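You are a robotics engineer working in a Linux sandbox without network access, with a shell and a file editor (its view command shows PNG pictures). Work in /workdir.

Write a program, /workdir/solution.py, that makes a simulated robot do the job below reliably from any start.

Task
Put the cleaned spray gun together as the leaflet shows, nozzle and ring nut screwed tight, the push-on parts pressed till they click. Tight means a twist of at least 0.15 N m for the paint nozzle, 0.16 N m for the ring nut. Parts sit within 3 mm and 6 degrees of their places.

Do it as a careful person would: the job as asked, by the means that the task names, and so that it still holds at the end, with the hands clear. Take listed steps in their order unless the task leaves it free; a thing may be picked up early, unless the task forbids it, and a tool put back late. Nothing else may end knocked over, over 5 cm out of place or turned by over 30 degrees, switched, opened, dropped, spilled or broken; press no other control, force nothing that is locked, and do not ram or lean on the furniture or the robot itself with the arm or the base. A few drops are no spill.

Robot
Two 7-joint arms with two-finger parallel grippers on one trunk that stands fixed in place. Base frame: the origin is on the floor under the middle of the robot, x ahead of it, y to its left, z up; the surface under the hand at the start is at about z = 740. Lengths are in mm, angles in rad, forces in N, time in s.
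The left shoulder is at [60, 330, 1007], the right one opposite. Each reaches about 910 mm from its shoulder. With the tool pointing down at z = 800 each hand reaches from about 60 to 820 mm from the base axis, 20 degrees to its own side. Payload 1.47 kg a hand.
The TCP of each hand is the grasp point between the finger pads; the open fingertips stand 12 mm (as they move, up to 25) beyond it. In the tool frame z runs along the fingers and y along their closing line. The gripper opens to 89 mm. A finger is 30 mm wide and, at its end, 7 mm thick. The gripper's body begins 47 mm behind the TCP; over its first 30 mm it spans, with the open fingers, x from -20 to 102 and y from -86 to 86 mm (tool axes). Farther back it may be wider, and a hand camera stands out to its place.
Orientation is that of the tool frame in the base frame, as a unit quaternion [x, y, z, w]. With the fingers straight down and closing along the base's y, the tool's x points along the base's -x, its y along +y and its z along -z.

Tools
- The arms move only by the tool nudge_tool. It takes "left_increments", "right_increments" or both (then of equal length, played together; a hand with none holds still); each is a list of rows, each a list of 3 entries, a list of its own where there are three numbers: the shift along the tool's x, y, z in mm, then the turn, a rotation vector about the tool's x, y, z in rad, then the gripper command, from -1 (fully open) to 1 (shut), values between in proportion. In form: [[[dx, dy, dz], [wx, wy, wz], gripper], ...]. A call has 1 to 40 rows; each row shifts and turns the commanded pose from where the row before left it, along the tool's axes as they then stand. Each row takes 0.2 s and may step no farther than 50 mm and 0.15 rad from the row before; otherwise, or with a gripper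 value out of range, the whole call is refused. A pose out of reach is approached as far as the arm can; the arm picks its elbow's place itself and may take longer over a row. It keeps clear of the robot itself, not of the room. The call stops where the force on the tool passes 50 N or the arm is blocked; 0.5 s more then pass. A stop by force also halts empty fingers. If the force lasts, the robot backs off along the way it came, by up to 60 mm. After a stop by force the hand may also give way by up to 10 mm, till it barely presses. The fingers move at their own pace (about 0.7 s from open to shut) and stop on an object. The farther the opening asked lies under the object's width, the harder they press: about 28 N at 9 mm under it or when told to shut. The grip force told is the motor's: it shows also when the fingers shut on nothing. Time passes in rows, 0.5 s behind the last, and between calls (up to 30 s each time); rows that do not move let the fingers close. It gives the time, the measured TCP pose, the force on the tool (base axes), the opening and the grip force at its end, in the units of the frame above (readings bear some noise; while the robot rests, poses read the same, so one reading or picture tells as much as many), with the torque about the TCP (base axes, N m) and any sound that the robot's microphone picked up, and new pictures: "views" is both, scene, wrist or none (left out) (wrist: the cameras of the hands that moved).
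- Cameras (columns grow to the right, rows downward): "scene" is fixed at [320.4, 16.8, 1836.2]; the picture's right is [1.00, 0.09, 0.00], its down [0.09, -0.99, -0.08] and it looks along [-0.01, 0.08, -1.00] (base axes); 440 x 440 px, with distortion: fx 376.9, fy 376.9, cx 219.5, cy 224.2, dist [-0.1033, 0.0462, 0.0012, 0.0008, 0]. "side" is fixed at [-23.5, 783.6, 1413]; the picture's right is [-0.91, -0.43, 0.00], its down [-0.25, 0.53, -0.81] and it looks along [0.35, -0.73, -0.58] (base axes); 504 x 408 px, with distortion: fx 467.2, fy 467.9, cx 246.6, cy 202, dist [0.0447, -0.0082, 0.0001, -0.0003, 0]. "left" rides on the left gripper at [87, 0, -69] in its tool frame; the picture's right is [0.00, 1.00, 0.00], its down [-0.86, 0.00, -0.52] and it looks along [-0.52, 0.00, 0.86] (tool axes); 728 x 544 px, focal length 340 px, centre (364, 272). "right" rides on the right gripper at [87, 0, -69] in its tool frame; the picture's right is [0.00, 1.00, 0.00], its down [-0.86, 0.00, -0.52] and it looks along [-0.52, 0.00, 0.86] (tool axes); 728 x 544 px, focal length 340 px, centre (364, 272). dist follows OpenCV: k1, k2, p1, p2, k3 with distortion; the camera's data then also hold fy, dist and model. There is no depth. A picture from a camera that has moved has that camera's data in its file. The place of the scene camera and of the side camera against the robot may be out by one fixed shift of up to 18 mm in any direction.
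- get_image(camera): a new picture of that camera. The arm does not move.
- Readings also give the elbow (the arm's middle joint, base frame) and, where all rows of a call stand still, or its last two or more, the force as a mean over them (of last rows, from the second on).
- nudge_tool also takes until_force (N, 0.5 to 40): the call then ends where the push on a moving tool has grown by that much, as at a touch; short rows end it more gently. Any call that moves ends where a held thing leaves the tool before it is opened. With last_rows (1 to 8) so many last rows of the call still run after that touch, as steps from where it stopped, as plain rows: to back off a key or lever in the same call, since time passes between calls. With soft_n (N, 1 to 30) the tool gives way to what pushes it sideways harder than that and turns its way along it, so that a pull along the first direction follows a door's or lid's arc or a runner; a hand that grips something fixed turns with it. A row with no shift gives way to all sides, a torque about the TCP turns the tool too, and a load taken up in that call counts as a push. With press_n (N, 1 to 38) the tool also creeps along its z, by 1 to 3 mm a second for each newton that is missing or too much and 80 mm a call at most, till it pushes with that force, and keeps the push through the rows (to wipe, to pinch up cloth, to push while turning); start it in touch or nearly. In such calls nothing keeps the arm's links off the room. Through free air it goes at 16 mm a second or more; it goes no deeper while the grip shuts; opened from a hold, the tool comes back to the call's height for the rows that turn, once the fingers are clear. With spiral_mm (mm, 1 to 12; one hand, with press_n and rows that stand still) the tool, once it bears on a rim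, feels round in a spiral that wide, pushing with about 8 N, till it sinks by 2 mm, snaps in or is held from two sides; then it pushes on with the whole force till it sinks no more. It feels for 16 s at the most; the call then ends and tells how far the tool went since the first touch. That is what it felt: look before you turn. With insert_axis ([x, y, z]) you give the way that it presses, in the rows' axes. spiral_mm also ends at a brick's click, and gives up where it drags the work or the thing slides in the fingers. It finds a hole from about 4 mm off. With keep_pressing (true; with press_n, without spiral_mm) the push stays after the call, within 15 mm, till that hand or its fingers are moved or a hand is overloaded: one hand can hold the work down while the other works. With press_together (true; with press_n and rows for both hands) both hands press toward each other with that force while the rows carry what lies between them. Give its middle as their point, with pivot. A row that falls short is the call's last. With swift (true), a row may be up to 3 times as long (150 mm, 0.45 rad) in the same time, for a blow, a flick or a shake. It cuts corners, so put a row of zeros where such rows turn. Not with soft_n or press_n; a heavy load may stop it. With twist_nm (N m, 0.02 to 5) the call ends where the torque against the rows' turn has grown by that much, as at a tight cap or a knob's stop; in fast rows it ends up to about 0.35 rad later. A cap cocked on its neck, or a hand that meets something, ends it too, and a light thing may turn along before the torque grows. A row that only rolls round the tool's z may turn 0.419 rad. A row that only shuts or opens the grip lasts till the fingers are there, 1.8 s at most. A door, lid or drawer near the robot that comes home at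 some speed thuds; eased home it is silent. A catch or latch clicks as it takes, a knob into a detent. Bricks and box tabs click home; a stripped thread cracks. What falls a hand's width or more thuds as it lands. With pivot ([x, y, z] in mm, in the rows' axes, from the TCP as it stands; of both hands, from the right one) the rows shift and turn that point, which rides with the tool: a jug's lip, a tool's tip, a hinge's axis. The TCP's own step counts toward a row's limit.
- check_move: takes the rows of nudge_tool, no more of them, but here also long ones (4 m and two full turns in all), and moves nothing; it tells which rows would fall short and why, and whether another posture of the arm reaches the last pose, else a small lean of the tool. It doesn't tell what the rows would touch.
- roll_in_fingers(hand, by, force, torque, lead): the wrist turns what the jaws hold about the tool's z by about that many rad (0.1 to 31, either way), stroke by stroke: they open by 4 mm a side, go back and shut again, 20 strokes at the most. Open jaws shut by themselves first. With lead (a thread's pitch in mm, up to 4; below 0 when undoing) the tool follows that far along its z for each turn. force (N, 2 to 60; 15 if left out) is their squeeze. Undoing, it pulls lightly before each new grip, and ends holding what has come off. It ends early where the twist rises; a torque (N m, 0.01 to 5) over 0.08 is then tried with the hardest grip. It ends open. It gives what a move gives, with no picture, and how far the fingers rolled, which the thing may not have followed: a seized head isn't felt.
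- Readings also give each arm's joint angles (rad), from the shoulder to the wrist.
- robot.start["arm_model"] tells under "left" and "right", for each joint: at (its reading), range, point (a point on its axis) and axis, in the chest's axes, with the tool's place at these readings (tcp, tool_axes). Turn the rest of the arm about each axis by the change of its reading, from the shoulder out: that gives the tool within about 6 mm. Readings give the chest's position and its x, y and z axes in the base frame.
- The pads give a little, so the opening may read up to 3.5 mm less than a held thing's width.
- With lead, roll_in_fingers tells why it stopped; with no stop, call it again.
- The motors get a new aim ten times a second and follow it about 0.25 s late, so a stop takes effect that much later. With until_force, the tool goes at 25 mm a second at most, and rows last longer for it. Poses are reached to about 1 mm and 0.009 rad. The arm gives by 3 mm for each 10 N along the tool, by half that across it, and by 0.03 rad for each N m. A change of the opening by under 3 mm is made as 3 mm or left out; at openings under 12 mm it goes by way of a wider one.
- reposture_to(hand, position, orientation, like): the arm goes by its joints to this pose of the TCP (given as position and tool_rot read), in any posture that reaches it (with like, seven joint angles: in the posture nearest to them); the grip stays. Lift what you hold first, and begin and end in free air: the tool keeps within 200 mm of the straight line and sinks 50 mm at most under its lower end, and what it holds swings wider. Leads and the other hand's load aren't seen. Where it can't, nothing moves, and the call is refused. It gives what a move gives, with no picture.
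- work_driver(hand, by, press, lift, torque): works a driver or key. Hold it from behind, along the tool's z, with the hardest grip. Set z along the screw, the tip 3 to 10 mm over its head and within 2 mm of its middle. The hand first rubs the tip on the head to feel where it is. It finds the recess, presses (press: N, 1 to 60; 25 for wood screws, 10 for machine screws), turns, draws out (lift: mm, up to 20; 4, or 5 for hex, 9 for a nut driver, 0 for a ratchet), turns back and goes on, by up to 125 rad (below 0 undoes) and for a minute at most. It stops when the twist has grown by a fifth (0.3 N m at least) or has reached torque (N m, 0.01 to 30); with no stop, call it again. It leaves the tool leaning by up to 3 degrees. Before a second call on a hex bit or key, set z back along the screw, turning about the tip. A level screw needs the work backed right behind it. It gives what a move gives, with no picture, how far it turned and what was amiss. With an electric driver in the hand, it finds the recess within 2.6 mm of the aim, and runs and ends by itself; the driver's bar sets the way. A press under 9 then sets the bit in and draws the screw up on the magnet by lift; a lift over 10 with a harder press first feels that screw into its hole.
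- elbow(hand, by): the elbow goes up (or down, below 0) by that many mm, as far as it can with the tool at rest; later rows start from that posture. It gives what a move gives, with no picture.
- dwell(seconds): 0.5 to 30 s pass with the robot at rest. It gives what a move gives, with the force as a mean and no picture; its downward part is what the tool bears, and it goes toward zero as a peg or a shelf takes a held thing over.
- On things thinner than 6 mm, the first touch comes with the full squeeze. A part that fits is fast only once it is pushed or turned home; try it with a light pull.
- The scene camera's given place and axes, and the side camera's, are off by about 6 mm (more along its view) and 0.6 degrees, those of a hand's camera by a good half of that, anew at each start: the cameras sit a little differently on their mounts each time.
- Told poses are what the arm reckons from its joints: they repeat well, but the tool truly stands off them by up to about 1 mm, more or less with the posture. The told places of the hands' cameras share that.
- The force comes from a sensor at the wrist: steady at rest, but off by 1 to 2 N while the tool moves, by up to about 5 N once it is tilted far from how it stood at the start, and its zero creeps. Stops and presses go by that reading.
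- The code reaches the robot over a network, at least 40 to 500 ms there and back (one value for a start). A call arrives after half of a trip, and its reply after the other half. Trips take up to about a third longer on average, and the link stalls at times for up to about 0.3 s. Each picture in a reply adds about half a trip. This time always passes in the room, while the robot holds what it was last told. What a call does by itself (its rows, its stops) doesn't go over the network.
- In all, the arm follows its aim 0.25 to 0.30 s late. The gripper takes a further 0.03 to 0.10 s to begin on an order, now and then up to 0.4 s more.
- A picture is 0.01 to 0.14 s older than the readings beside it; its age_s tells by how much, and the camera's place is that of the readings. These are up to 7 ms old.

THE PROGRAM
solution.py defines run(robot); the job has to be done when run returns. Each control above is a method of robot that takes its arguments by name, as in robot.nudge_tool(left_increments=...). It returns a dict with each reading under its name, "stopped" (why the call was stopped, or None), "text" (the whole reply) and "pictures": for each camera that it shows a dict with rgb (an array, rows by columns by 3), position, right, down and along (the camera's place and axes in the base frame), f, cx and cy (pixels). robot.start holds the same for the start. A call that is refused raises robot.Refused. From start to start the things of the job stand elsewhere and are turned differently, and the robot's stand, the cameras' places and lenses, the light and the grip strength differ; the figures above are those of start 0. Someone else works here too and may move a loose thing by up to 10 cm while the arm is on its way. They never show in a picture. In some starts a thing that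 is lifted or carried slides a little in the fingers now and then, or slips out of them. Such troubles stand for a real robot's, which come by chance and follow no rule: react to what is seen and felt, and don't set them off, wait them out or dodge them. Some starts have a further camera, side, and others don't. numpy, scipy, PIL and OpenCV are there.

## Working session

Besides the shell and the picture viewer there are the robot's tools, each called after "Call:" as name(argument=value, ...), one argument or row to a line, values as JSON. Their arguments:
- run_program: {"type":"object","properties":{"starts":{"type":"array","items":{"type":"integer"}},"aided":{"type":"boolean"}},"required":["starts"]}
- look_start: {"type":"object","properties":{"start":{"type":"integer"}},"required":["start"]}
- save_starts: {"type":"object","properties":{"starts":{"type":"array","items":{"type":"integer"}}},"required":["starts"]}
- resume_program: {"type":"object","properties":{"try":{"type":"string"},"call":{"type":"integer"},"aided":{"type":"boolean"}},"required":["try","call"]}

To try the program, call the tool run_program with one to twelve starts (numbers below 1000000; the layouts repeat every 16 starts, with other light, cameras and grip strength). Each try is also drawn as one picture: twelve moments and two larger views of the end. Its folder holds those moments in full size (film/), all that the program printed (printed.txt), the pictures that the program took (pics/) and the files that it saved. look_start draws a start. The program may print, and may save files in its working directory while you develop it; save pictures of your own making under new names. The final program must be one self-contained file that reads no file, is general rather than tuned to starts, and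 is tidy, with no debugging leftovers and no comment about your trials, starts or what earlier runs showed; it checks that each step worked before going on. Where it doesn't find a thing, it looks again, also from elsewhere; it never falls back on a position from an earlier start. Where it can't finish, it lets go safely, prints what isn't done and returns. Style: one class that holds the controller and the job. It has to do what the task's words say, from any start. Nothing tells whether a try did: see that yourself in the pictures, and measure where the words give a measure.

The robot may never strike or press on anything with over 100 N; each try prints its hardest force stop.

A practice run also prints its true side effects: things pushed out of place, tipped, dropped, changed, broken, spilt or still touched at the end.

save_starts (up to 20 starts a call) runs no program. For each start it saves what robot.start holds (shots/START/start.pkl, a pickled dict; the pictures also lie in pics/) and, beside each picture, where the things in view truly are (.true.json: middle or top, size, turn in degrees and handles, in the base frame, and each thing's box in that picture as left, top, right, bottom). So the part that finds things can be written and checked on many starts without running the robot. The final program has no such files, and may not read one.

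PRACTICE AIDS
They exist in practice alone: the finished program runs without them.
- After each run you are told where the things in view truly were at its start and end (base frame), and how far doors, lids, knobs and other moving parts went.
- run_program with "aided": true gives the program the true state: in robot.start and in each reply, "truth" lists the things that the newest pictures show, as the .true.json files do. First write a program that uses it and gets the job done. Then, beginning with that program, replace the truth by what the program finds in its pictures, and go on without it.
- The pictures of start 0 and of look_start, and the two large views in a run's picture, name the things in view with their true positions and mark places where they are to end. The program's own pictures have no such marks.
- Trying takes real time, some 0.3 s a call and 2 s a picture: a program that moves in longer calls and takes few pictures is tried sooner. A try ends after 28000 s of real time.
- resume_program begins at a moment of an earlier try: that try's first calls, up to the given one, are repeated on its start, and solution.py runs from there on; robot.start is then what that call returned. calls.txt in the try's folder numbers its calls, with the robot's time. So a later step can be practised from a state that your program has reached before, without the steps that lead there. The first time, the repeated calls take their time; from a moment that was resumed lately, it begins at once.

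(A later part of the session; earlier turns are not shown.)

```bash
cd /workdir; cat src/e_controller.py src/f_bench.py src/g_finding.py
```

```text
class Hold(NamedTuple):
    """A part in the fingers; poses are in the tool frame."""
    name: str
    pose: np.ndarray
    seen: np.ndarray    # as a picture alone gives it, less surely along the line of sight
    score: float        # how well that picture agreed


class Setback(Exception):
    """A step didn't work out."""


class Assembler:
    """Drives both arms and puts the spray gun together."""

    def __init__(self, robot):
        self.robot = robot
        self.reading = dict(robot.start)
        self.arm_model = robot.start["arm_model"]
        self.bias = {hand: np.zeros(3) for hand in HANDS}
        self.aim = {hand: self.tool(hand) for hand in HANDS}
        self.opening = {hand: OPEN for hand in HANDS}
        self.camera = {hand: MOUNT for hand in HANDS}
        self.correction = {hand: np.eye(4) for hand in HANDS}
        self.offset = {hand: np.zeros(3) for hand in HANDS}
        self.grey = {hand: np.float32([128, 128, 128]) for hand in HANDS}
        self.parked = set()
        self.hand = "left"      # the hand at work
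        self.hold = None
        self.clicked = self.laid_down = False
        self.gun = None
        self.leaflet = []
        self.loose = {}         # poses of the parts on the bench
        self.strayed = {}       # where the missing ones were last known
        self.misses = []        # the places at which parts have been missed of late
        self.fitted = {}        # poses of the parts on the gun
        self.done = []

    # ------------------------------------------------------------ readings

    def call(self, name, **arguments):
        reply = getattr(self.robot, name)(**arguments)
        self.reading.update(reply)
        self.clicked |= any(sound in str(reply.get("heard")) for sound in ("snap", "click"))
        return reply

    def tool(self, hand):
        turn = Rotation.from_quat(self.reading[hand + "_tool_rot"]).as_rotvec()
        return frame(self.reading[hand + "_position"] + self.bias[hand], turn)

    def width(self, hand):
        return self.reading[hand + "_grip_width"]

    def force(self, hand):
        return np.array(self.reading[hand + "_contact_force"])

    def look(self, hand):
        """A view from the hand's camera, whose pose also gives the best reading of the tool's."""
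        picture = self.call("get_image", camera=hand)["pictures"][hand]
        view = make_view(picture, self.offset[hand], self.camera[hand], self.correction[hand], self.width(hand))
        view["tints"] = tints(view, self.grey[hand])
        self.aim[hand] = view["tool"]
        self.bias[hand] = view["tool"][:3, 3] - self.reading[hand + "_position"]
        return view

    # ------------------------------------------------------------ motion

    def wrist(self, hand, tool):
        """Where the wrist is, from the shoulder."""
        return apply(tool, (0, 0, -247)) - self.arm_model[hand]["point"][0] - self.reading["chest position"]

    def bearing(self, hand, tool):
        x, y, _ = self.wrist(hand, tool)
        return np.arctan2(y, x)

    def grip_command(self, hand):
        return float(np.clip(1 - 2 * self.opening[hand] / OPEN, -1, 1))

    def path(self, hand, waypoints, step, turn_step):
        """Poses through the waypoints, turning the way round that keeps the wrist off its stop."""
        wrist = np.sign(self.arm_model[hand]["axis"][6][2]) * self.reading[hand + "_joint angles"][6]
        poses = [self.aim[hand]]
        for goal in waypoints:
            start = poses[-1]
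            (lean0, azimuth0), (lean1, azimuth1) = lean_and_azimuth(start), lean_and_azimuth(goal)
            swept = wrap(self.bearing(hand, goal) - self.bearing(hand, start))
            turn = wrap(azimuth1 - azimuth0)
            if abs(turn) > 0.3:
                turn = wrap(wrist + turn - swept) - wrist + swept
            wrist += turn - swept
            shift = goal[:3, 3] - start[:3, 3]
            count = int(np.ceil(max(norm(shift) / step, (abs(turn) + norm(lean1 - lean0)) / turn_step, 0.5)))
            poses += [frame(start[:3, 3] + t * shift, lean0 + t * (lean1 - lean0))
                      @ pointing_down((0, 0, 0), azimuth0 + t * turn) for t in np.arange(1, count + 1) / count]
            if count > 2 and goal is not waypoints[-1]:
                poses.append(goal)
        return poses

    def rows(self, hand, poses):
        changes = [inv(a) @ b for a, b in zip(poses, poses[1:])]
        return [[change[:3, 3].tolist(), turn_of(change).tolist(), self.grip_command(hand)] for change in changes]

    def reachable(self, hand, waypoints):
        rows = self.rows(hand, self.path(hand, waypoints, 150.0, 0.5))
        try:
            return "every row is in reach" in self.robot.check_move(**{hand + "_increments": rows})["text"]
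        except self.robot.Refused:
            return False

    def move(self, hand, waypoints, step=45.0, **options):
        """Go through the waypoints; tells whether the hand got to the last."""
        self.parked.discard(hand)
        for _ in range(3):
            rows = self.rows(hand, self.path(hand, waypoints, step, 0.14))
            for first in range(0, len(rows), 40):
                reply = self.call("nudge_tool", **{hand + "_increments": rows[first:first + 40]}, **options)
                if reply["stopped"]:
                    break
            if self.hold or "left the tool" not in str(reply["stopped"]):
                break
            self.aim[hand] = self.tool(hand)
        goal, tool = waypoints[-1], self.tool(hand)
        miss = inv(goal) @ tool
        arrived = not reply["stopped"] and norm(miss[:3, 3]) < 6 and norm(turn_of(miss)) < 0.04
        self.aim[hand] = goal if arrived else tool
        return arrived

    def shift(self, hand, by):
        """One step of the commanded pose, which the hand needn't follow; tells whether it ran to its end."""
        poses = self.aim[hand], shifted(self.aim[hand], by)
        stopped = self.call("nudge_tool", **{hand + "_increments": self.rows(hand, poses)})["stopped"]
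        self.aim[hand] = self.tool(hand) if stopped else poses[1]
        return not stopped or not self.hold and "left the tool" in stopped

    def grip(self, hand, width):
        self.opening[hand] = width
        self.call("nudge_tool", **{hand + "_increments": self.rows(hand, [np.eye(4)] * 2)})
        return self.width(hand)

    def reposture(self, hand, position, lean=0.0):
        """Go by the joints to a pose high over the table, with the elbow up and the wrist mid-range."""
        goal = pointing_down(position, 0.0, lean)
        sense = np.sign(self.arm_model[hand]["axis"][0][2])
        like = [sense * self.bearing(hand, goal), -0.7, 0.0, 2.4, 0.0, 1.2, 0.0]
        self.call("reposture_to", hand=hand, position=list(map(float, position)), like=like,
                  orientation=Rotation.from_matrix(goal[:3, :3]).as_quat().tolist())
        self.aim[hand] = self.tool(hand)
        self.parked.discard(hand)

    def park(self, hand):
        if hand not in self.parked:
            self.move(hand, [raised(self.aim[hand], 1070)])
            self.reposture(hand, (380, 420 if hand == "left" else -400, 1090))
            self.parked.add(hand)

    # ------------------------------------------------------------ the gun

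    def find_gun(self, view):
        guesses = [frame(spot, yaw * UP) @ frame((0, y, 0)) for spot in teal_spots(view)
                   for yaw in radians([0, -15, 15, -30, 30]) for y in (-50, 0, 50)]
        return stand_on_table(GUN + GUN_REST, guesses, view)

    def find_leaflet(self, view):
        """Find the leaflet that stands behind the gun, to keep clear of it."""
        guesses = [self.gun @ frame((x, y, 0), yaw * UP) for x in (120, 180, 240) for y in range(-150, 101, 50)
                   for yaw in radians(np.arange(-24, 25, 4))]
        pose, score = stand_on_table(LEAFLET, guesses, view)
        self.leaflet = placed(LEAFLET_ROOM, pose) if score > 0.3 else []

    def calibrate(self, hand):
        """Look at the gun from round about, to learn where it stands and how the camera sits on its mount."""
        sightings, forward = [], []
        ahead = self.bearing(hand, pointing_down(self.gun[:3, 3], 0))
        goals = [pointing_down(self.gun[:3, 3] + (0, y, 215), 0, LOOKING) for y in (-110, 110)]
        goals += [pointing_down(self.gun[:3, 3] + 195 * UP, ahead + azimuth, lean) @ frame((40 * lean, 0, 0)) for
                  azimuth, lean in radians([(0, 0), (60, 25), (120, 0), (120, 25), (-60, 25), (-120, 0), (-120, 25)])]
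        for goal in goals:
            self.move(hand, [goal])
            view = self.look(hand)
            forward.append(self.bias[hand][2] / view["told"][2, 2])
            pose = slide(GUN, self.gun, view, 24, cover=placed(GUN_REST, self.gun))[0]
            pose = fit(GUN, pose, [view], (10, 10, 10, 0.03, 0.03, 0.03), placed(GUN_REST, pose),
                       (6, 4, 3, 2, 1.5, 1.5))
            if support(GUN, pose, [view], placed(GUN_REST, pose))[0] > 0.35:
                sightings.append((view["told"], inv(view["pose"]) @ pose))
        if len(sightings) < 4:
            raise Setback("the gun isn't seen clearly")
        self.camera[hand] = MOUNT @ frame(np.median(forward) * UP)
        self.correction[hand], gun = hand_eye(sightings, self.gun)
        return gun

    # ------------------------------------------------------------ finding the parts

    def cover(self, without=None):
        """What may hide a part."""
        shape = placed(GUN + GUN_REST[1:] + HOLDERS, self.gun)
        for name, pose in {**self.loose, **self.fitted}.items():
            if name != without:
                shape += placed(PARTS[name].shape, pose)
        return shape

    def in_holder(self, name, pose):
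        if name not in IN_HOLDER:
            return False
        home = self.gun @ IN_HOLDER[name]
        return norm(middle_of(name, home) - middle_of(name, pose)) < 8 and abs(pose[:3, 2] @ home[:3, 2]) > 0.97

    def over_its_seat(self, name, pose):
        x, y, height = apply(inv(self.gun @ PARTS[name].seat), middle_of(name, pose))
        return np.hypot(x, y) < 15 and height > -5

    def resting_poses(self, name, pose):
        """Yield poses near one in which a part may rest, each with the tilt that it leaves open."""
        middle, axis = middle_of(name, pose), pose[:3, 2]

        def set_along(direction):
            return frame(middle, swing(axis, direction * np.sign(axis @ direction))) @ shifted(pose, -middle)

        if self.in_holder(name, pose):
            home = self.gun @ IN_HOLDER[name]
            level = shifted(set_along(home[:3, 2]), (middle_of(name, home) - middle) * UP)
            yield level, 0.03 if name == GASKET else 0.005
            return
        for way, tilt in [(set_along(UP), 0.001)] * int(abs(axis[2]) > 0.8) + [(pose, 0.1)]:
            gap = distances(packed(self.floor()), apply(way, skin(name)), 10).min()
            if abs(gap) < 7:
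                yield shifted(way, -gap * UP), tilt

    def locate(self, name, pose, views):
        """The pose of a part that lies about as given, and the views' support for it, less if it couldn't rest so."""
        shape, cover, floor = PARTS[name].shape, self.cover(name), packed(self.floor())
        if name == CAP:
            pose = max(spun(pose, 10)[:18], key=lambda turned_pose: support(shape[1:], turned_pose, views)[0])
        pose = fit(shape, pose, views, (4, 4, 1, 0.1, 0.1, 0.15), cover, (4, 3, 2))
        found = []
        for resting, tilt in self.resting_poses(name, pose):
            resting = fit(shape, resting, views, (4, 4, 0.1, tilt, tilt, 0.1), cover, (3, 2, 1.5))
            doubt = 0 if tilt < 0.1 else 0.03 * (abs(resting[2, 2]) > 0.8) + 0.12 * (not rests(name, resting, floor))
            found.append((resting, support(shape, resting, views, cover)[0] - doubt))
        if not found:
            pose = fit(shape, pose, views, (4, 4, 4, 0.15, 0.15, 0.15), cover)
            found.append((pose, support(shape, pose, views, cover)[0] - 0.1))
        return max(found, key=lambda item: item[1])

    def spots(self, names, views):
        """For each part, the places on the bench at which the views agree best on its colour."""
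        grid = np.stack(np.meshgrid(np.arange(-228, 350, 3.0), np.arange(-398, 560, 3.0), 16), -1)[:, :, 0]
        points = apply(self.gun, grid.reshape(-1, 3))
        cover = hull(self.cover(), 2) + placed(SCREWS + NEIGHBOURS, self.gun) + self.leaflet
        votes, voters = np.zeros((len(names), len(points))), np.full(len(points), 0.3)
        for view in views:
            weights = 1 - norm(points[:, :2] - view["pose"][:2, 3], axis=1) / 330
            near = np.flatnonzero(weights > 0)
            pixels = project(view, points[near])[0]
            seen = in_sight(view, onto_level(view, pixels, self.gun[2, 3] + 2), cover, 20)
            near, pixels = near[seen], pixels[seen]
            voters[near] += weights[near]
            votes[:, near] += weights[near] * [tinted(view, name, pixels) for name in names]
        found = {}
        for name, shares in zip(names, votes / voters):
            size = radius_of(name) + max(radius_of(name), length_of(name) / 2)
            shares = cv2.GaussianBlur(shares.reshape(grid.shape[:2]) ** 2, (0, 0), size / 9)
            least = max(0.004, shares.max() * (0.02 if TINTS[name] is GREY else 0.1))
            peaks = np.flatnonzero((shares == cv2.dilate(shares, np.ones((11, 11)))) & (shares > least))
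            found[name] = points[peaks[np.argsort(-shares.ravel()[peaks])[:8]]]
        return found

    def guesses(self, name, spot):
        """The poses in which a part may lie about a spot."""
        floor, poses = packed(self.floor()), []
        for attitude in attitudes(name):
            pose = shifted(attitude, spot - apply(attitude, skin(name))[:, 2].min() * UP)
            for _ in range(3):
                pose = shifted(pose, -distances(floor, apply(pose, skin(name)), 30).min() * UP)
            poses.append(pose)
        return poses

    def recognise(self, name, guesses, views):
        """How well the nearest views show a part near one of the guesses, in outline and colour, and its pose."""
        shape, middle = PARTS[name].shape, middle_of(name, guesses[0])
        cover = [solid for solid in self.cover(name) if distances(packed([solid]), middle[None], 110)[0] < 110]
        around = middle + surface([block((-12, -12, 12), (12, 12, 13))], 12)
        views = sorted(views, key=lambda view: norm(view["pose"][:2, 3] - middle[:2])
                       + 300 * (1 - in_sight(view, around, cover, 30).mean()))[:3]
        swept = [sweep(shape[:1], guess, views, 10 + length_of(name) / 8, cover) for guess in guesses]
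        others = packed(self.obstacles(name)[len(hull(GUN[:4])):])
        found = [(0.0, guesses[0])]
        for guess, _ in sorted(swept, key=lambda item: -item[1])[:3] + swept[:1]:
            pose, score = self.locate(name, guess, views)
            pose = right_way_round(name, pose, views)
            if distances(others, apply(pose, skin(name)), 1).min() > -3:
                found.append((score + overlap(name, pose, views, cover) / 2 + 0.04 * (pose[2, 2] > 0.8), pose))
        return max(found, key=lambda item: item[0])

    def overlook(self, hand, point):
        """A view of the bench from high over a point, or as near to that as the arm and the leaflet allow."""
        x, y, _ = self.gun[:3, 3]
        eye = np.clip(point[0], 322, x + 190), np.clip(point[1], y - 330, y + 400), TABLE_HEIGHT + 320
        tool = pointing_down((0, 0, 0), 0, np.interp(eye[0], (322, 400), (0, LOOKING)))
        self.travel(hand, shifted(tool, eye - (tool @ MOUNT)[:3, 3]))
        if self.opening[hand] < OPEN:
            self.grip(hand, OPEN)
        view = self.look(hand)
        table = apply(self.gun, list(product(range(-220, 150, 12), range(-390, 440, 12), [0])))
        table = table[in_sight(view, table, placed(GUN + GUN_REST + MATS, self.gun))]
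        self.grey[hand] = np.median(sample(view["rgb"], project(view, table)[0]), axis=0)
        view["tints"] = tints(view, self.grey[hand])
        return view

    def miss(self, name, pose):
        """Note that a part isn't where it was thought to be."""
        self.loose.pop(name, None)
        self.strayed[name] = pose
        self.misses.append((name, middle_of(name, pose)))

    def times_missed(self, name, pose):
        return sum(other == name and norm(place - middle_of(name, pose)) < 12 for other, place in self.misses)

    def watch(self, view, point):
        """See that the loose parts round a point are still in their places."""
        moved = []
        for name, pose in self.loose.items():
            near = norm(middle_of(name, pose) - point) < 200
            if near and not self.times_missed(name, pose):
                cover = self.cover(name)
                if in_sight(view, apply(pose, skin(name)), cover, 30).mean() > 0.6:
                    score = slide(PARTS[name].shape, pose, view, 4, cover=cover)[1]
                    print('   watch', name, '%.2f' % score)
                    moved += [name] * int(score < 0.26)
        for name in moved:
            self.miss(name, self.loose[name])
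        if moved:
            self.search()
            raise Setback("something has been moved")

    def identify(self, views):
        """Find missing parts in some views; parts of one colour share out the places so that they suit best."""
        def candidate(name, guesses):
            score, pose = self.recognise(name, guesses, views)
            print('   candidate', name, '%.2f' % score, middle_of(name, pose) - self.gun[:3, 3], pose[:3, 2])
            return score - 0.08 * self.times_missed(name, pose), name, pose

        def merit(choice):
            places = [middle_of(name, pose) for _, name, pose in choice if pose is not None]
            return sum(score for score, _, _ in choice) - sum(norm(a - b) < 20 for a, b in combinations(places, 2))

        def accept(choice):
            for _, name, pose in sorted(choice, key=lambda item: item[0]):
                if pose is not None:
                    self.loose[name] = pose
                    self.strayed.pop(name, None)

        unmoved = [candidate(name, [pose]) for name, pose in self.strayed.items() if pose is not None]
        unmoved += [candidate(name, [self.gun @ pose]) for name, pose in IN_HOLDER.items() if name in self.strayed]
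        accept([item for item in unmoved if item[0] > 0.8])
        for grey in (False, True):
            names = [name for name in self.strayed if (TINTS[name] is GREY) == grey]
            spots = self.spots(names, views) if names else {}
            for tint in dict.fromkeys(TINTS[name] for name in names):
                options = [[(0.45, name, None)] + [item for item in unmoved if item[1] == name]
                           + [candidate(name, self.guesses(name, spot)) for spot in spots[name]]
                           for name in names if TINTS[name] == tint]
                accept(max(product(*options), key=merit))

    def lookouts(self):
        """Yield lists of points to look down from: round the last known places, then over the whole bench."""
        if all(pose is not None for pose in self.strayed.values()):
            yield [middle_of(name, pose) + offset for name, pose in self.strayed.items()
                   for offset in ((80, 0, 0), (-50, 80, 0), (-50, -80, 0))]
        yield apply(self.gun, list(product((120, -110), (400, 250, 100, -80, -250), [0])))
        yield apply(self.gun, list(product((190, 10, -170), (330, 170, 10, -160, -330), [0])))

    def search(self):
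        """Look for the missing parts, ever more widely."""
        for points in self.lookouts():
            if not self.strayed:
                return
            order = sorted(points, key=lambda point: point[1], reverse=self.hand == "left")
            self.identify([self.overlook("left" if point[1] > 120 else "right" if point[1] < -120 else self.hand, point)
                           for point in order])
```

```bash
cd /workdir; cat src/h_planning.py src/j_job.py src/z_run.py devbase.py tmp/full.py tmp/r.py
```

```text
    # ------------------------------------------------------------ planning

    def floor(self):
        return placed(TABLE + MATS + HOLDERS + GUN_REST[:1], self.gun)

    def obstacles(self, without=None):
        shape = placed(hull(GUN[:4]) + GUN_REST[1:] + NEIGHBOURS, self.gun) + self.leaflet
        for name, pose in {**self.loose, **self.fitted}.items():
            if name != without:
                shape += placed(hull(PARTS[name].shape), pose)
        return shape

    def awkwardness(self, hand, tool):
        """A cost for a leaning tool, a wrist near its stop or the shoulder, and a reach across to the other side."""
        lean = lean_of(tool)
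        twist = np.degrees(abs(wrap(lean_and_azimuth(tool)[1] - self.bearing(hand, tool))))
        across = tool[1, 3] * (-1 if hand == "left" else 1)
        folded = 280 - norm(self.wrist(hand, tool))
        return (lean / 12 + (lean / 35) ** 2 + twist / 300 + (max(twist - 110, 0) / 25) ** 2
                + max(across + 50, 0) / 150 + (max(folded, 0) / 35) ** 2)

    def seatings(self, hand, name, held):
        """Yield (cost, tool pose) for letting go of a held part on the gun, cheapest first."""
        part = PARTS[name]
        seat = self.gun @ part.seat @ frame((0, 0, part.short))
        poses = [seat, seat @ frame(turn=np.pi * UP)] if name == CAP else spun(seat)
        tools = [pose @ inv(held) for pose in poses]
        solids = packed(self.obstacles(name) + self.floor())

        def cost(tool):
            way = [shifted(tool, back * seat[:3, 2]) for back in (16 if name == GASKET else 5, part.lead + 15)] + [backed(tool, RETREAT)]
            return crowding(clearance(solids, way, part.width + 8)), tool

        return cheapest([(self.awkwardness(hand, tool), tool) for tool in tools if lean_of(tool) < 100], cost)

    def free_spot(self, name):
        """A level place on the bench with room all round."""
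        spots = apply(self.gun, [(x, y, 0) for x in range(-160, 121, 20) for y in range(-180, 401, 20)])
        circle = np.array([(np.cos(a), np.sin(a), 0) for a in np.arange(0, 6.2, 0.52)]) * (length_of(name) / 2 + 25)
        around = (spots[:, None] + circle + 40 * UP).reshape(-1, 3)
        heights = 40 - distances(packed(self.floor()), around, 45).reshape(len(spots), -1)
        room = distances(packed(self.obstacles(name) + placed(HOLDERS, self.gun)), spots + 20 * UP, 90)
        best = (room - 50 * np.ptp(heights, axis=1) - 0.03 * norm(spots - self.gun[:3, 3], axis=1)).argmax()
        return spots[best] + heights[best].max() * UP

    def layings(self, hand, name, held, spot):
        """Yield (cost, tool pose) for setting a held part down at a spot, as near to its seat's bearing as may be."""
        part = PARTS[name]
        radius, length = radius_of(name), length_of(name)
        poses = [frame(spot + radius * UP, (0, 0, yaw)) @ frame(turn=(np.pi / 2, 0, 0)) @ frame(-length / 2 * UP)
                 for yaw in radians(np.arange(0, 360, 45))] if name != SEAL else []
        poses += [frame(spot)] if length < 3 * radius else []
        options = []
        for pose in poses:
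            turn = angle_between(pose[:3, 2], (self.gun @ part.seat)[:3, 2])
            tools = [turned_pose @ inv(held) for turned_pose in spun(pose)]
            options += [(self.awkwardness(hand, tool) + 2 * turn, tool) for tool in tools if tool[2, 2] < -0.45]
        solids, floor = packed(self.obstacles(name)), packed(self.floor())

        def cost(tool):
            if clearance(floor, [shifted(tool, UP)], part.width + 6) < 0:
                return np.inf, None
            return crowding(clearance(solids, [tool, backed(tool, RETREAT)], part.width + 10)), tool

        return cheapest(options, cost)

    def grasps(self, name, direct):
        """Yield (cost, (hand, grasp, hold, goal)) for a loose part, best first; goal: on the gun if direct."""
        part, pose = PARTS[name], self.loose[name]
        shape = self.obstacles(name)
        solids, floor, everything = packed(shape), packed(self.floor()), packed(shape + self.floor())
        middle, spot = middle_of(name, pose)[None], None if direct else self.free_spot(name)

        @lru_cache(None)
        def onward(hand, held):
            held = np.reshape(held, (4, 4))
            goals = self.seatings(hand, name, held) if direct else self.layings(hand, name, held, spot)
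            return next(goals, (np.inf, None))

        def cost(option):
            hand, slant, turned_pose = option
            index = firmest_hold(name, turned_pose, slant, everything, direct)
            if index is None:
                return np.inf, None
            held, firmness = holds(name, slant)[0][index], holds(name, slant)[1][index]
            tool = turned_pose @ inv(held)
            hover = backed(tool, HOVER)
            way = [backed(tool, by) for by in (0, 20, 40)] + [shifted(hover, up * UP) for up in (0, 40, 80, 140)]
            way += [shifted(backed(tool, by), 12 * UP) for by in (0, 20, 40)]
            extra = crowding(clearance(solids, way, part.width + 10))
            if extra == np.inf or clearance(floor, [backed(tool, 4)], part.width + 10) < 1:
                return np.inf, None
            extra += 8 * (1 - firmness) + 3 * hidden(shape, middle, (hover @ MOUNT)[:3, 3])[0]
            held = inv(tool) @ pose if name == CAP else held
            further, goal = onward(hand, tuple(held.flat))
            return extra + further, (hand, tool, held, goal)

        options = []
        for way_up in [pose, reversed_pose(name, pose)] if name in REVERSIBLE else [pose]:
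            for slant in (0, 180) if name == GASKET else range(-90, 91, 15) if direct else range(-180, 180, 15):
                for turned_pose in spun(way_up):
                    tool = turned_pose @ inv(holds(name, slant)[0][0])
                    if lean_of(tool) < 50:
                        options += [(self.awkwardness(hand, tool), (hand, slant, turned_pose)) for hand in HANDS]
        return cheapest(options, cost)

    def plan_pick(self, name):
        """The hand, its pose and its hold for taking a part, and whether that hold can put it on the gun."""
        for direct, limit in ((True, 40 if self.laid_down or name == SEAL else 16), (False, 30), (True, 60)):
            for cost, (hand, tool, held, goal) in islice(self.grasps(name, direct), 25):
                if cost > limit:
                    break
                self.take_over(hand)
                hover = backed(tool, HOVER)
                way = [raised(hover, HIGH), hover, tool, raised(tool, HIGH), raised(goal, HIGH), goal]
                if self.reachable(hand, way + [backed(goal, RETREAT + 15)]):
                    return hand, tool, held, direct
        raise Setback("there is no way to take it")

    def from_above(self, hands, name, point, width, azimuths=radians(np.arange(0, 360, 15))):
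        """The cost, hand and pose of the handiest upright tool whose fingers end at a point."""
        solids, floor = packed(self.obstacles(name)), packed(self.floor())
        options = []
        for azimuth in azimuths:
            tool = pointing_down(point + fingertip(width) * UP, azimuth)
            cost = min(crowding(clearance(solids, [shifted(tool, 3 * UP)], width)), 99)
            cost += 99 * (clearance(floor, [shifted(tool, UP)], width) < 0)
            options += [(cost + self.awkwardness(hand, tool), hand, tool) for hand in hands]
        return min(options, key=lambda option: option[0])

    def route(self, hand, goal):
        """Waypoints to a goal, by the lowest height at which the hand and its load clear everything."""
        start, hold = self.aim[hand], self.hold
        solids = packed(self.obstacles() + self.floor())
        load = apply(hold.pose, surface(PARTS[hold.name].shape, 6)) if hold else np.zeros((1, 3))

        def room(tool):
            return clearance(solids, [tool], self.width(hand), distances(solids, apply(tool, load), 15).min())

        needed = min(room(start), room(goal)) - 1
        for height in TABLE_HEIGHT + np.arange(135, 340, 25):
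            waypoints = [raised(start, height), raised(goal, height), goal]
            if all(room(tool) >= needed for tool in self.path(hand, waypoints, 25, 0.2)):
                break
        return waypoints

    def take_over(self, hand):
        """Give the work to a hand, and get the other out of its way."""
        self.park(HANDS[hand == "left"])
        self.hand = hand

    def go(self, hand, waypoints):
        """Move through free air."""
        if not self.move(hand, waypoints, 40):
            raise Setback("the hand didn't get there")

    def travel(self, hand, goal):
        self.take_over(hand)
        self.go(hand, self.route(hand, goal))

    # ------------------------------------------------------------ the job

    def set_up(self):
        """Find the gun, learn how both cameras sit, and look the bench over."""
        self.take_over("left")
        self.grip("left", OPEN)
        for position in ((420, 100), (420, -50), (420, 300), (520, 100)):
            self.reposture("left", (*position, 1060), LOOKING)
            view = self.look("left")
            self.gun, score = self.find_gun(view)
            if score > 0.3:
                break
        else:
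            raise Setback("the gun isn't in sight")
        for hand in HANDS:
            self.take_over(hand)
            self.go(hand, [pointing_down(self.gun[:3, 3] + 320 * UP, 0)])
            gun = self.calibrate(hand)
            if hand == "left":
                self.gun = gun
                self.find_leaflet(dict(view, pose=view["told"] @ self.correction[hand]))
            else:
                self.offset[hand] = self.gun[:3, 3] - gun[:3, 3]
        self.strayed = dict.fromkeys(PARTS)
        self.search()

    def find(self, name):
        """Make sure of a part's whereabouts; one that was last seen over its seat may have dropped onto it."""
        last = self.strayed.get(name)
        if last is not None and self.over_its_seat(name, last):
            self.travel(self.hand, backed(self.over_seat(self.hand, name, length_of(name), OPEN), RETREAT + 10))
            self.grip(self.hand, OPEN)
            with suppress(Setback):
                self.check_seat(self.hand, name, leeway_of(name))
        self.search()
        if name in self.strayed:
            raise Setback("it isn't to be found")

    def regroup(self, name):
        """After a setback: see whether the hand still has the part, and lift it clear."""
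        hand = self.hand
        try:
            view = self.look(hand)
            if self.hold:
                self.check_grip() if name == SEAL else self.held_in(view)
        except Setback:
            self.grip(hand, max(self.width(hand), PARTS[name].width) + 9)
        if not self.hold and self.aim[hand][2, 3] < HIGH:
            self.move(hand, [backed(self.aim[hand], 30)], 15)

    def mount(self, name):
        """Get one part onto the gun and fast, each time taking the step that its state asks for."""
        self.misses.clear()
        self.laid_down = False
        setback = "it takes too many steps"
        for _ in range(STEPS):
            try:
                if name in self.fitted:
                    return self.make_fast(self.hand, name)
                if self.hold:
                    self.put_on(self.hand)
                elif name in self.strayed:
                    self.find(name)
                elif name == SEAL:
                    self.pick_seal()
                else:
                    self.pick(name)
            except Setback as error:
                setback = error
                print('SETBACK', name, error)
                self.regroup(name)
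        raise Setback(f"{name}: {setback}")

    def stand_clear(self):
        """Set down what is still held and take both hands away."""
        if self.hold:
            try:
                self.lay_down(self.hand)
            except Setback:
                self.regroup(self.hold.name if self.hold else next(iter(PARTS)))
        for hand in (self.hand, HANDS[self.hand == "left"]):
            self.park(hand)

    def assemble(self):
        try:
            self.set_up()
            for name in PARTS:
                self.mount(name)
                self.done.append(name)
            print("The spray gun is put together.")
        except (Setback, self.robot.Refused) as error:
            print(f"Stopped ({error}). Not done: {', '.join(name for name in PARTS if name not in self.done)}.")
        self.stand_clear()


def run(robot):
    Assembler(robot).assemble()
import os,pickle,sys,time,traceback
np.set_printoptions(suppress=True,precision=2,linewidth=200)
class Dev(Assembler):
    n=0; calls=0; verbose=True
    def __init__(s,robot):
        s.out=sys.stdout; sys.stdout=open('log.txt','w',buffering=1); os.makedirs('my',exist_ok=True); s.t0=time.time()
        robot.start.setdefault('arm_model',None)
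        super().__init__(robot)
    def look(s,hand,tag=''):
        v=super().look(hand); p=s.reading['pictures'][hand]; s.truth=s.reading.get('truth'); s.n+=1
        q=dict(p); q['rgb']=None
        tag=tag or '_'+sys._getframe(1).f_code.co_name+'_'+getattr(s,'now','')
        name=f'my/{s.n:03d}{tag}'
        cv2.imwrite(name+'.png',np.asarray(p['rgb'])[:,:,::-1])
        pickle.dump(dict(pic=q,truth=s.truth,hand=hand,width=s.width(hand),offset=s.offset[hand],camera=s.camera[hand],correction=s.correction[hand],gun=s.gun,tool=s.tool(hand),loose=dict(s.loose),fitted=dict(s.fitted),held=tuple(s.hold) if s.hold else None,leaflet=s.leaflet,grey=s.grey[hand]),open(name+'.pkl','wb'))
        if s.verbose: print('look',hand,name,'bias',s.bias[hand])
        v['n']=s.n
        return v
    def call(s,name,**k):
        r=super().call(name,**k); s.calls+=1
        if name not in('get_image',):
            import re
            extra=[l for l in r['text'].split('\n') if not re.match(r'(time|left|right|chest|stops so far)[ _:]',l) and l.strip()]
            if extra: print('   >>',name,' | '.join(extra)[:400])
        return r
    def reachable(s,h,w):
        s.calls+=1; ok=super().reachable(h,w)
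        if not ok: print('unreachable',h,[(p[:3,3].round().tolist(),np.degrees(lean_and_azimuth(p)[1]).round()) for p in w[-3:]])
        return ok
    def checkpoint(s,name):
        s.call('dwell',seconds=0.5)
        pickle.dump({k:v for k,v in s.__dict__.items() if k not in('robot','out','reading')},open(f'my/ck_{name}.ck','wb'));print('CHECKPOINT',name,s.calls,s.reading['time'])
    def restore(s,f):
        s.__dict__.update(pickle.load(open(f,'rb')));s.t0=time.time()
    def true(s,name,show=True):
        t=[t for t in s.truth or [] if t['name']==name]
        if t and show: print('TRUTH',name,np.array(t[0]['centre'])-s.gun[:3,3],'foot/top',np.array(t[0]['foot_top_z'])-740,'tilt',t[0]['tilt'],'yaw',t[0]['yaw'])
        return t[0] if t else None
    def move(s,h,w,*a,**k):
        ok=super().move(h,w,*a,**k)
        if s.verbose or not ok: print('move',h,ok,w[-1][:3,3],s.tool(h)[:3,3]-w[-1][:3,3],s.force(h),k or '',s.reading['stopped'] or '',s.reading[h+'_joint angles'] if not ok else '')
        return ok
    def grip(s,h,w):
        r=super().grip(h,w)
        if s.verbose: print('grip',h,round(w,1),r,s.reading[h+'_grasp_force'],s.force(h))
        return r
class Full(Dev):
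    def cmp(s,name,pose,tag):
        t=s.true(name,False)
        if t: print('  CMP',tag,name,'err',middle_of(name,pose)-t['centre'],'tilt est %.1f true %.1f'%(np.degrees(angle_between(pose[:3,2],UP)),t['tilt']))
    def mount(s,name):
        s.now=name.split()[1]; print('=====',name,'t=%.0f real=%.0f'%(s.reading['time'],time.time()-s.t0)); s.checkpoint(s.now)
        super().mount(name)
    def plan_pick(s,name):
        t=time.time(); r=super().plan_pick(name); h,tool,held,direct=r
        print('  plan',name,h,'direct',direct,'lean %.0f az %.0f'%(lean_of(tool),np.degrees(lean_and_azimuth(tool)[1])),'held',held[:3,3],held[:3,2],'%.1fs'%(time.time()-t)); return r
    def close_on(s,h,name):
        s.cmp(name,s.loose[name],'located'); super().close_on(h,name); s.cmp(name,s.tool(h)@s.hold.pose,'gripped w=%.1f s0=%.2f'%(s.width(h),s.hold.score))
    def held_in(s,v):
        old=s.hold; p=super().held_in(v)
        if s.hold is not old: print('  SLID',(s.hold.pose-old.pose)[:3,3],'%.1f deg'%np.degrees(angle_between(s.hold.pose[:3,2],old.pose[:3,2])))
        s.cmp(s.hold.name,p,'held w=%.1f s0=%.2f'%(s.width(s.hand),s.hold.score)); return p
    def on_seat(s,name,v):
        t=s.true(name,False)
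        if t: print('  TRUE seat miss',np.array(t['centre'])-middle_of(name,s.gun@PARTS[name].seat),'tilt',t['tilt'],'yaw',t['yaw'])
        return super().on_seat(name,v)
    def search(s):
        if s.strayed: print('  SEARCH',list(s.strayed))
        super().search()
    def set_up(s):
        super().set_up(); print('gun',s.gun[:3,3],turn_of(s.gun)*1000,'offset',s.offset['right'],'leaflet',bool(s.leaflet))
def run(robot):
    j=Full(robot)
    try:
        if RESUME:
            j.restore(RESUME[0]); j.reading=dict(robot.start); j.done=list(j.fitted)
            if 'grey' not in pickle.load(open(RESUME[0],'rb')): j.grey={'left':np.float32([160,162,160]),'right':np.float32([155,150,137])}
            for name in PARTS:
                if name not in j.done and name.split()[1] not in RESUME[1:]: j.mount(name); j.done.append(name)
                elif name not in j.done: break
            j.stand_clear()
        else: j.assemble()
    except Exception: traceback.print_exc(file=sys.stdout)
    print('END t=%.0f real=%.0f'%(j.reading['time'],time.time()-j.t0))
    sys.stdout=j.out
    L=[l.strip()[:90] for l in open('log.txt') if l.startswith(('SETBACK','Stopped','The spray','END','Traceback'))]
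    print(' | '.join(dict.fromkeys(L)).replace('SETBACK ','')[-500:])
RESUME=None
exec(open('/workdir/tmp/full.py').read())
RESUME=['/workdir/runs/041_start3/my/ck_gasket.ck']
```

```bash
cd /workdir; cat src/i_handling.py
```

```text
    # ------------------------------------------------------------ taking and holding

    def approach(self, hand, name, tool, width):
        """Come up to a grasp, looking at the part on the way; gives the grasp as the part really lies."""
        pose = planned = self.loose[name]
        views = [self.overlook(hand, middle_of(name, pose))]
        self.watch(views[0], pose[:3, 3])
        self.grip(hand, width)
        for back in (HOVER, 25):
            self.go(hand, self.route(hand, backed(tool, back)) if back == HOVER else [backed(tool, back)])
            views.append(self.look(hand))
            self.watch(views[-1], pose[:3, 3])
            self.loose[name] = self.locate(name, pose, views)[0]
            tool, pose = onto(pose, self.loose[name]) @ tool, self.loose[name]
            if norm(pose[:3, 3] - planned[:3, 3]) > 5 or angle_between(pose[:3, 2], planned[:3, 2]) > 0.15:
                raise Setback("it doesn't lie as planned")
        return tool

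    def pick(self, name):
        """Take a loose part, and lay it down another way if it can't be put on as it lies."""
        part = PARTS[name]
        hand, tool, held, direct = self.plan_pick(name)
        self.loose[name] = tool @ held
        lift = [12 * UP, 12 * UP - 35 * tool[:3, 2]]
        if self.over_its_seat(name, self.loose[name]):
            seat = self.gun @ part.seat
            lift = [max(part.lead + 6 - (inv(seat) @ self.loose[name])[2, 3], 3) * seat[:3, 2]]
            self.take_over(hand)
            self.grip(hand, part.width + 10)
            self.go(hand, self.route(hand, backed(tool, HOVER)) + [backed(tool, 20)])
        else:
            tool = self.approach(hand, name, tool, part.width + 10)
        if not self.move(hand, [tool], 4, until_force=3):
            self.miss(name, self.loose[name])
            raise Setback("the fingers met something")
        self.close_on(hand, name)
        if not self.move(hand, [shifted(self.aim[hand], by) for by in lift], 3 if name == SEAL else 12):
            raise Setback("it can't be lifted")
        self.held_in(self.look(hand))
        if not direct:
            self.lay_down(hand)

    def close_on(self, hand, name):
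        """Grip a part and see how it sits, while the floor still vouches for its height."""
        part = PARTS[name]
        for width in (part.width - 4.5,) if name == SEAL else (part.width - 3, 0):
            self.grip(hand, width)
        view = self.look(hand)
        expected = inv(view["tool"]) @ self.loose[name]
        middle, axis = apply(expected, np.mean(part.zone) * UP) * (1, 0, 1), expected[:3, 2]
        expected = frame(middle, swing(axis, axis * ((0, 1, 0) if name == GASKET else (1, name == SEAL, 1)))) @ frame(
            turn=turn_of(expected)) @ frame(-np.mean(part.zone) * UP)
        cover = self.cover(name)
        pose = fit(part.shape, view["tool"] @ expected, [view], (1, 0.5, 0.05, 0.005, 0.005, 0.02), cover,
                   axes=view["tool"][:3, :3])
        pose = inv(view["tool"]) @ pose
        self.hold = Hold(name, pose, *self.in_fingers(name, pose, view, cover))
        del self.loose[name]
        self.check_grip()

    def check_grip(self):
        """Give the held part up if it has left the fingers."""
        if self.width(self.hand) < 2.5 or self.reading[self.hand + "_grasp_force"] < 2:
            hold, self.hold = self.hold, None
            self.miss(hold.name, self.tool(self.hand) @ hold.pose)
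            raise Setback("it isn't in the fingers")

    def in_fingers(self, name, guess, view, cover=()):
        """A held part's pose in the tool frame as one view gives it, and the view's support for that."""
        shape, axes = PARTS[name].shape, view["tool"][:3, :3]
        leeway = 2, 0.5, 2, 0.1 if name == SEAL else 0.01, 0.15, 0.1 if name == CAP else 0.02
        starts = view["tool"] @ guess, slide(shape, view["tool"] @ guess, view, 10, axes[:, 0], cover)[0]
        fits = [fit(shape, start, [view], leeway, cover, (5, 4, 3, 2, 1.5, 1.5), axes, starts[0]) for start in starts]
        return max(((inv(view["tool"]) @ pose, support(shape, pose, [view], cover)[0]) for pose in fits),
                   key=lambda item: item[1])

    def held_in(self, view):
        """Where the held part is; follows it if the view shows that it has slid in the fingers."""
        self.check_grip()
        hold = self.hold
        name, part, cover = hold.name, PARTS[hold.name], self.cover(hold.name)
        stayed = support(part.shape, view["tool"] @ hold.seen, [view], cover)[0]
        seen, score = self.in_fingers(name, hold.seen, view, cover)
        if score < min(0.3, 0.7 * hold.score):
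            grip = apply(hold.seen, np.mean(part.zone) * UP)
            guesses = [frame(grip + (x, 0, z), (0, turn, 0)) @ frame(-grip) @ hold.seen
                       for x in (-8, 0, 8) for z in (-8, 0, 8) for turn in radians(np.arange(-30, 31, 15))]
            slid = [slide(part.shape, view["tool"] @ guess, view, 14, view["tool"][:3, 0], cover) for guess in guesses]
            fits = [self.in_fingers(name, inv(view["tool"]) @ pose, view, cover)
                    for pose, _ in sorted(slid, key=lambda item: -item[1])[:4]]
            best = max(fits, key=lambda item: item[1])
            seen, score = best if best[1] > max(score + 0.12, 0.38) else (seen, score)
        print('   track stayed %.2f score %.2f' % (stayed, score))
        if score > stayed + 0.06:
            self.hold = Hold(name, seen @ inv(hold.seen) @ hold.pose, seen, hold.score)
        return view["tool"] @ self.hold.pose

    def let_go(self, hand):
        """Open the fingers and draw back."""
        name, pose = self.hold.name, self.tool(hand) @ self.hold.pose
        self.grip(hand, max(PARTS[name].width, self.width(hand)) + (7 if name == GASKET else 9))
        self.hold, self.strayed[name] = None, pose
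        self.move(hand, [backed(self.aim[hand], RETREAT)], 15)

    def lay_down(self, hand):
        """Set the held part down on a free spot."""
        name = self.hold.name
        spot = self.free_spot(name)
        ways = (tool for _, tool in islice(self.layings(hand, name, self.hold.pose, spot), 12)
                if self.reachable(hand, self.route(hand, tool)))
        as_it_is = frame(turn=turn_of(self.aim[hand]))
        lowest = min(apply(as_it_is @ self.hold.pose, skin(name))[:, 2].min(), -30)
        tool = next(ways, shifted(as_it_is, spot - lowest * UP))
        self.travel(hand, shifted(tool, 25 * UP))
        pose = self.held_in(self.look(hand))
        gap = min(apply(pose, skin(name))[:, 2].min() - spot[2], 60)
        self.move(hand, [shifted(self.aim[hand], -(gap + 15) * UP)], 1.5, until_force=3)
        self.let_go(hand)
        self.laid_down = True

    # ------------------------------------------------------------ putting on

    def seat_in(self, view, name, load):
        """The seat of a part as a view shows the gun; the stem's is wherever the spring has come to stand."""
        shape, cover = list(GUN), placed(GUN_REST, self.gun) + load
        for other, pose in self.fitted.items():
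            if other == "suction tube":
                shape += placed(PARTS[other].shape, PARTS[other].seat)
            else:
                cover += placed(PARTS[other].shape, pose)
        gun = fit(shape, self.gun, [view], (1, 1, 0.2, 0.002, 0.002, 0.002), cover, (4, 3, 2, 1.5))
        seat = gun @ PARTS[name].seat
        if name == "valve stem":
            top = apply(self.fitted["valve spring"], length_of("valve spring") * UP)
            seat = shifted(seat, (top - self.gun[:3, 3]) * (1, 1, 0))
        return seat

    def bring(self, hand):
        """Carry the held part to its seat's axis."""
        name, part = self.hold.name, PARTS[self.hold.name]
        axis = (self.gun @ part.seat)[:3, 2]
        for _, tool in islice(self.seatings(hand, name, self.hold.pose), 12):
            goal = shifted(tool, (part.lead + 16 - part.short) * axis)
            if self.reachable(hand, self.route(hand, goal) + [tool, backed(tool, RETREAT + 15)]):
                return self.travel(hand, goal)
        self.lay_down(hand)
        raise Setback("it can't be put on as it is held")

    def line_up(self, hand):
        """Set the held part square to its seat and just clear of the gun; gives the seat."""
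        name, part, planned = self.hold.name, PARTS[self.hold.name], self.hold.pose
        for _ in range(5):
            view = self.look(hand)
            pose = self.held_in(view)
            if angle_between(planned[:3, 2], self.hold.pose[:3, 2]) > 0.2 and name != SEAL:
                raise Setback("it has turned in the fingers")
            seat = self.seat_in(view, name, placed(part.shape, pose))
            goal = seat @ frame((0, 0, part.lead + 4))
            correction = onto(pose, goal)
            if name == CAP:
                yaw = wrap(turn_of(inv(goal) @ correction @ pose)[2], np.pi)
                correction = goal @ frame(turn=-yaw * UP) @ inv(goal) @ correction
            self.go(hand, [correction @ self.aim[hand]])
            if norm(goal[:3, 3] - pose[:3, 3]) < 1.0:
                break
        return seat

    def height(self, hand, seat):
        """How far the held part is over its seat."""
        return (inv(seat) @ self.tool(hand) @ self.hold.pose)[2, 3]

    def insert(self, hand, seat):
        """Lead the held part in till it bears, feeling for the way where it lands on a rim."""
        name, part, axis = self.hold.name, PARTS[self.hold.name], seat[:3, 2]
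        self.move(hand, [shifted(self.aim[hand], (part.short - 2 - self.height(hand, seat)) * axis)], 1.0, until_force=2.5)
        self.held_in(self.look(hand))
        if self.height(hand, seat) > part.guided:
            self.call("nudge_tool", **{hand + "_increments": self.rows(hand, [np.eye(4)] * 3)}, press_n=10,
                      spiral_mm=4, insert_axis=(-axis @ self.aim[hand][:3, :3]).tolist())
            self.held_in(self.look(hand))
        print('   inserted to %.1f of' % self.height(hand, seat), part.guided, self.force(hand))
        if self.height(hand, seat) > part.guided:
            self.move(hand, [shifted(self.aim[hand], (part.lead + 12 - self.height(hand, seat)) * axis)], 5)
            raise Setback("it doesn't go on")

    def push(self, hand, way, force):
        """Push along a direction, step by step, till a click or the force is reached, and ease off."""
        start, at, unloaded = self.aim[hand], self.tool(hand)[:3, 3], self.force(hand)
        gone = 0.0
        for _ in range(25):
            if self.clicked or (unloaded - self.force(hand)) @ way > force or gone > 9 or not self.shift(hand, 1.3 * way):
                break
            gone = (self.tool(hand)[:3, 3] - at) @ way
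        print('   pushed %.1f' % gone, self.force(hand), self.clicked)
        self.move(hand, [shifted(start, (gone - 0.5) * way)], 5)

    def put_on(self, hand):
        """Put the held part on the gun and see that it sits there."""
        name = self.hold.name
        self.clicked = False
        if name != SEAL:
            self.bring(hand)
        seat = self.line_up(hand)
        self.insert(hand, seat)
        if name in ("suction tube", "tube strainer"):
            self.push(hand, -seat[:3, 2], 26)
        self.let_go(hand)
        self.check_seat(hand, name, leeway_of(name))

    def on_seat(self, name, views):
        """The pose on or askew over its seat in which the views show a part best, their support, and the seat."""
        part, cover, coloured = PARTS[name], self.cover(name), TINTS[name] is not GREY and name not in DARK_BAND
        seat = self.seat_in(views[0], name, placed(part.shape, self.gun @ part.seat))
        play = 1.5 if name in SLACK else 0.4
        poses = [fit(part.shape, seat @ frame(height * UP), views, (play, play, 3, 0.04, 0.04, 0.1), cover,
                     axes=seat[:3, :3]) for height in np.arange(0, part.guided + 6, 3.0)]
        for pose in askew(name, seat, views) if coloured and len(views) > 1 else []:
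            for _ in range(2):
                pose = fit(part.shape, pose, views, (1.5, 1.5, 2, 0.1, 0.1, 0.1), cover)
            poses.append(pose)
        scores = [support(part.shape, pose, views, cover)[0] - 0.003 * (inv(seat) @ pose)[2, 3]
                  - 0.7 * coloured * max(0.6 - colour_share(name, pose, views, cover), 0) for pose in poses]
        return poses[np.argmax(scores)], max(scores), seat

    def check_seat(self, hand, name, leeway):
        """See that a part is on its seat, or no more than the leeway over it; in doubt, look from two more sides."""
        views = [self.look(hand)]
        while True:
            pose, score, seat = self.on_seat(name, views)
            miss = inv(seat) @ pose
            height, tilt = middle_of(name, miss)[2] - length_of(name) / 2, np.degrees(angle_between(miss[:3, 2], UP))
            print('  seat', name, 'score %.2f height %.1f tilt %.1f' % (score, height, tilt), miss[:2, 3], 'yaw', np.degrees(turn_of(miss)[2]).round(1))
            sits = -2.5 < height < leeway and norm(middle_of(name, miss)[:2]) < 2.5 and tilt < (16 if name == SEAL and leeway > 3 else 8 if name in SLACK else 5)
            if len(views) > 1 or sits and score > 0.42 and name != SEAL:
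                break
            views += self.views_round(hand, middle_of(name, seat))
        self.fitted.pop(name, None)
        self.strayed.pop(name, None)
        if score > 0.3 and sits:
            self.fitted[name] = pose
            return
        (self.loose if score > 0.36 else self.strayed)[name] = pose
        raise Setback("it doesn't sit in its place")

    def views_round(self, hand, point):
        """Two slanting views of a point on the gun, from either side."""
        views = []
        for azimuth in self.bearing(hand, pointing_down(point, 0)) + radians([-65, 65]):
            tool = pointing_down(point, azimuth) @ frame((0, 0, -70))
            self.travel(hand, raised(tool, self.gun[2, 3] + 215))
            self.grip(hand, OPEN)
            views.append(self.look(hand))
        return views

    # ------------------------------------------------------------ the seal
    # A grip squashes it flat unless something stands in its hole, and then it keeps its shape.

    def pick_seal(self):
        """Take the seal on from where it is: from its peg to the bench, from there to the stem, then to its seat."""
        pose = self.loose[SEAL]
        if self.over_its_seat(SEAL, pose):
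            return self.pick(SEAL)
        middle = middle_of(SEAL, pose)
        floor = middle - distances(packed(self.floor()), middle[None], 30)[0] * UP
        cost, hand, tool = self.from_above(HANDS, SEAL, floor, 41)
        if cost < 50 and abs(pose[2, 2]) > 0.98 and middle[2] - floor[2] > 1 and not self.in_holder(SEAL, pose):
            self.thread_seal(hand, tool)
        else:
            self.free_seal(pose)

    def free_seal(self, pose):
        """Move the seal to a level place near by, in a grip too light to squash it."""
        middle, axis = middle_of(SEAL, pose), pose[:3, 2] * np.sign(pose[2, 2])
        slope = axis if axis[2] < 0.98 else self.gun[:3, 0]
        _, hand, tool = self.from_above(HANDS, SEAL, middle - 3.5 * UP, 39, np.arctan2(slope[1], slope[0]) + (0, np.pi))
        self.approach(hand, SEAL, tool, 39)
        tool = shifted(tool, middle_of(SEAL, self.loose[SEAL]) - middle)
        solids, floor = packed(self.obstacles(SEAL) + placed(HOLDERS + SCREWS, self.gun)), packed(self.floor())
        circle = np.array([(np.cos(a), np.sin(a), 0) for a in radians(np.arange(0, 360, 20))])
        options = []
        for step in np.vstack([42 * circle, 65 * circle]):
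            heights = 40 - distances(floor, (middle + step) * (1, 1, 0) + 22 * circle + (self.gun[2, 3] + 40) * UP, 45)
            goal = shifted(tool, step + (self.gun[2, 3] + heights.max() + 5 - middle[2]) * UP)
            room = clearance(solids, [goal, shifted(tool, step / 2 + 12 * UP)], 41)
            options.append((min(crowding(room), 50) + 5 * np.ptp(heights) + norm(step) / 15, len(options), goal))
        goal = min(options)[2]
        self.move(hand, [tool], 4, until_force=3)
        asked = 31.0
        for _ in range(8):
            self.grip(hand, asked)
            force = self.reading[hand + "_grasp_force"]
            if 0.25 < force < 1.5:
                break
            asked += 0.25 if force > 1 else -0.3
            self.grip(hand, 37)
        lifted = shifted(self.aim[hand], 6 * UP)
        if self.move(hand, [lifted], 2):
            self.move(hand, [raised(goal, lifted[2, 3]), goal], 12)
        self.strayed[SEAL] = shifted(self.loose.pop(SEAL), self.tool(hand)[:3, 3] - tool[:3, 3])
        self.grip(hand, 39)
        self.move(hand, [backed(self.aim[hand], RETREAT)], 15)

    def thread_seal(self, hand, tool):
        """Take the seal off the bench in a firm grip, and let it go round the tip of the stem."""
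        middle = middle_of(SEAL, self.loose[SEAL])
        self.approach(hand, SEAL, tool, 41)
        tool = shifted(tool, middle_of(SEAL, self.loose[SEAL]) - middle)
        self.move(hand, [shifted(tool, 4 * UP)], 4, until_force=3)
        self.move(hand, [shifted(self.aim[hand], -7 * UP)], 0.6, until_force=2)
        self.look(hand)
        print('   touched', self.aim[hand][2, 3] - tool[2, 3], self.force(hand))
        self.move(hand, [shifted(self.aim[hand], (fingertip(SQUASHED) - fingertip(41) + 0.2) * UP)])
        self.grip(hand, SQUASHED - 2.5)
        held = frame((0, 0, fingertip(SQUASHED)), (np.pi, 0, 0))
        self.hold = Hold(SEAL, held, held, 0.0)
        del self.loose[SEAL]
        self.move(hand, [shifted(self.aim[hand], 10 * UP)], 2)
        self.check_grip()
        tip = apply(self.fitted["valve stem"], length_of("valve stem") * UP)
        tool = self.from_above([hand], SEAL, tip - 2.5 * UP, SQUASHED)[2]
        self.travel(hand, shifted(tool, 15 * UP))
        self.check_grip()
        self.move(hand, [tool], 3)
        self.let_go(hand)

    # ------------------------------------------------------------ making fast

    def over_seat(self, hand, name, height, width):
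        """A tool pose whose fingers end at a height on the part's axis; beside a level axis they hang down."""
        seat = self.gun @ PARTS[name].seat
        point, axis = apply(seat, height * UP), seat[:3, 2]
        if axis[2] < 0.5:
            return pointing_down(point + 15 * axis + (fingertip(width) - 7) * UP, np.arctan2(axis[1], axis[0]))
        return self.from_above([hand], name, point, width)[2]

    def press(self, hand, name, force):
        """Press a part home with the fingers."""
        axis, width = (self.gun @ PARTS[name].seat)[:3, 2], PUSH_ON[name]
        tool = self.over_seat(hand, name, length_of(name) + PARTS[name].guided + 3, width)
        self.grip(hand, width)
        self.travel(hand, tool)
        self.look(hand)
        self.move(hand, [tool, shifted(tool, -(PARTS[name].guided + 5) * axis)], 1.0, until_force=2.5)
        self.push(hand, -axis, force)
        self.move(hand, [shifted(self.aim[hand], 6 * axis)], 5)
        self.move(hand, [backed(self.aim[hand], RETREAT)], 15)
        self.grip(hand, max(width, PARTS[name].width + 9))

    def screw(self, hand, name):
        """Turn a threaded part down till it is tight."""
        part, pitch = PARTS[name], PITCH[name]
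        height = (inv(self.gun @ part.seat) @ self.fitted[name])[2, 3]
        tool = self.over_seat(hand, name, height + max(part.ledge[0], 1.5), part.width + 14)
        tool = shifted(tool, (fingertip(part.width) - fingertip(part.width + 14)) * UP)
        self.grip(hand, part.width + 14)
        self.travel(hand, backed(tool, RETREAT))
        seat = self.seat_in(self.look(hand), name, [])
        self.go(hand, [shifted(tool, seat[:3, 3] - (self.gun @ part.seat)[:3, 3])])
        tight = False
        for _ in range(3):
            reply = self.call("roll_in_fingers", hand=hand, by=14, force=15, torque=TIGHT, lead=pitch)
            tight = "rose to the torque" in str(reply["stopped"])
            if reply["stopped"]:
                break
        self.look(hand)
        self.opening[hand] = part.width + 14
        self.move(hand, [backed(self.aim[hand], RETREAT)], 15)
        if not tight:
            raise Setback("it doesn't get tight")

    def make_fast(self, hand, name):
        """Click or screw a part home, as its kind asks."""
        if name == SEAL:
            self.press(hand, name, 6)
        elif name in PUSH_ON:
            for _ in range(2):
                if not self.clicked:
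                    self.press(hand, name, 32)
        elif name in PITCH:
            self.screw(hand, name)
        else:
            return
        self.check_seat(hand, name, 1.0 if name in PUSH_ON and name != SEAL and not self.clicked else 2.0)
```

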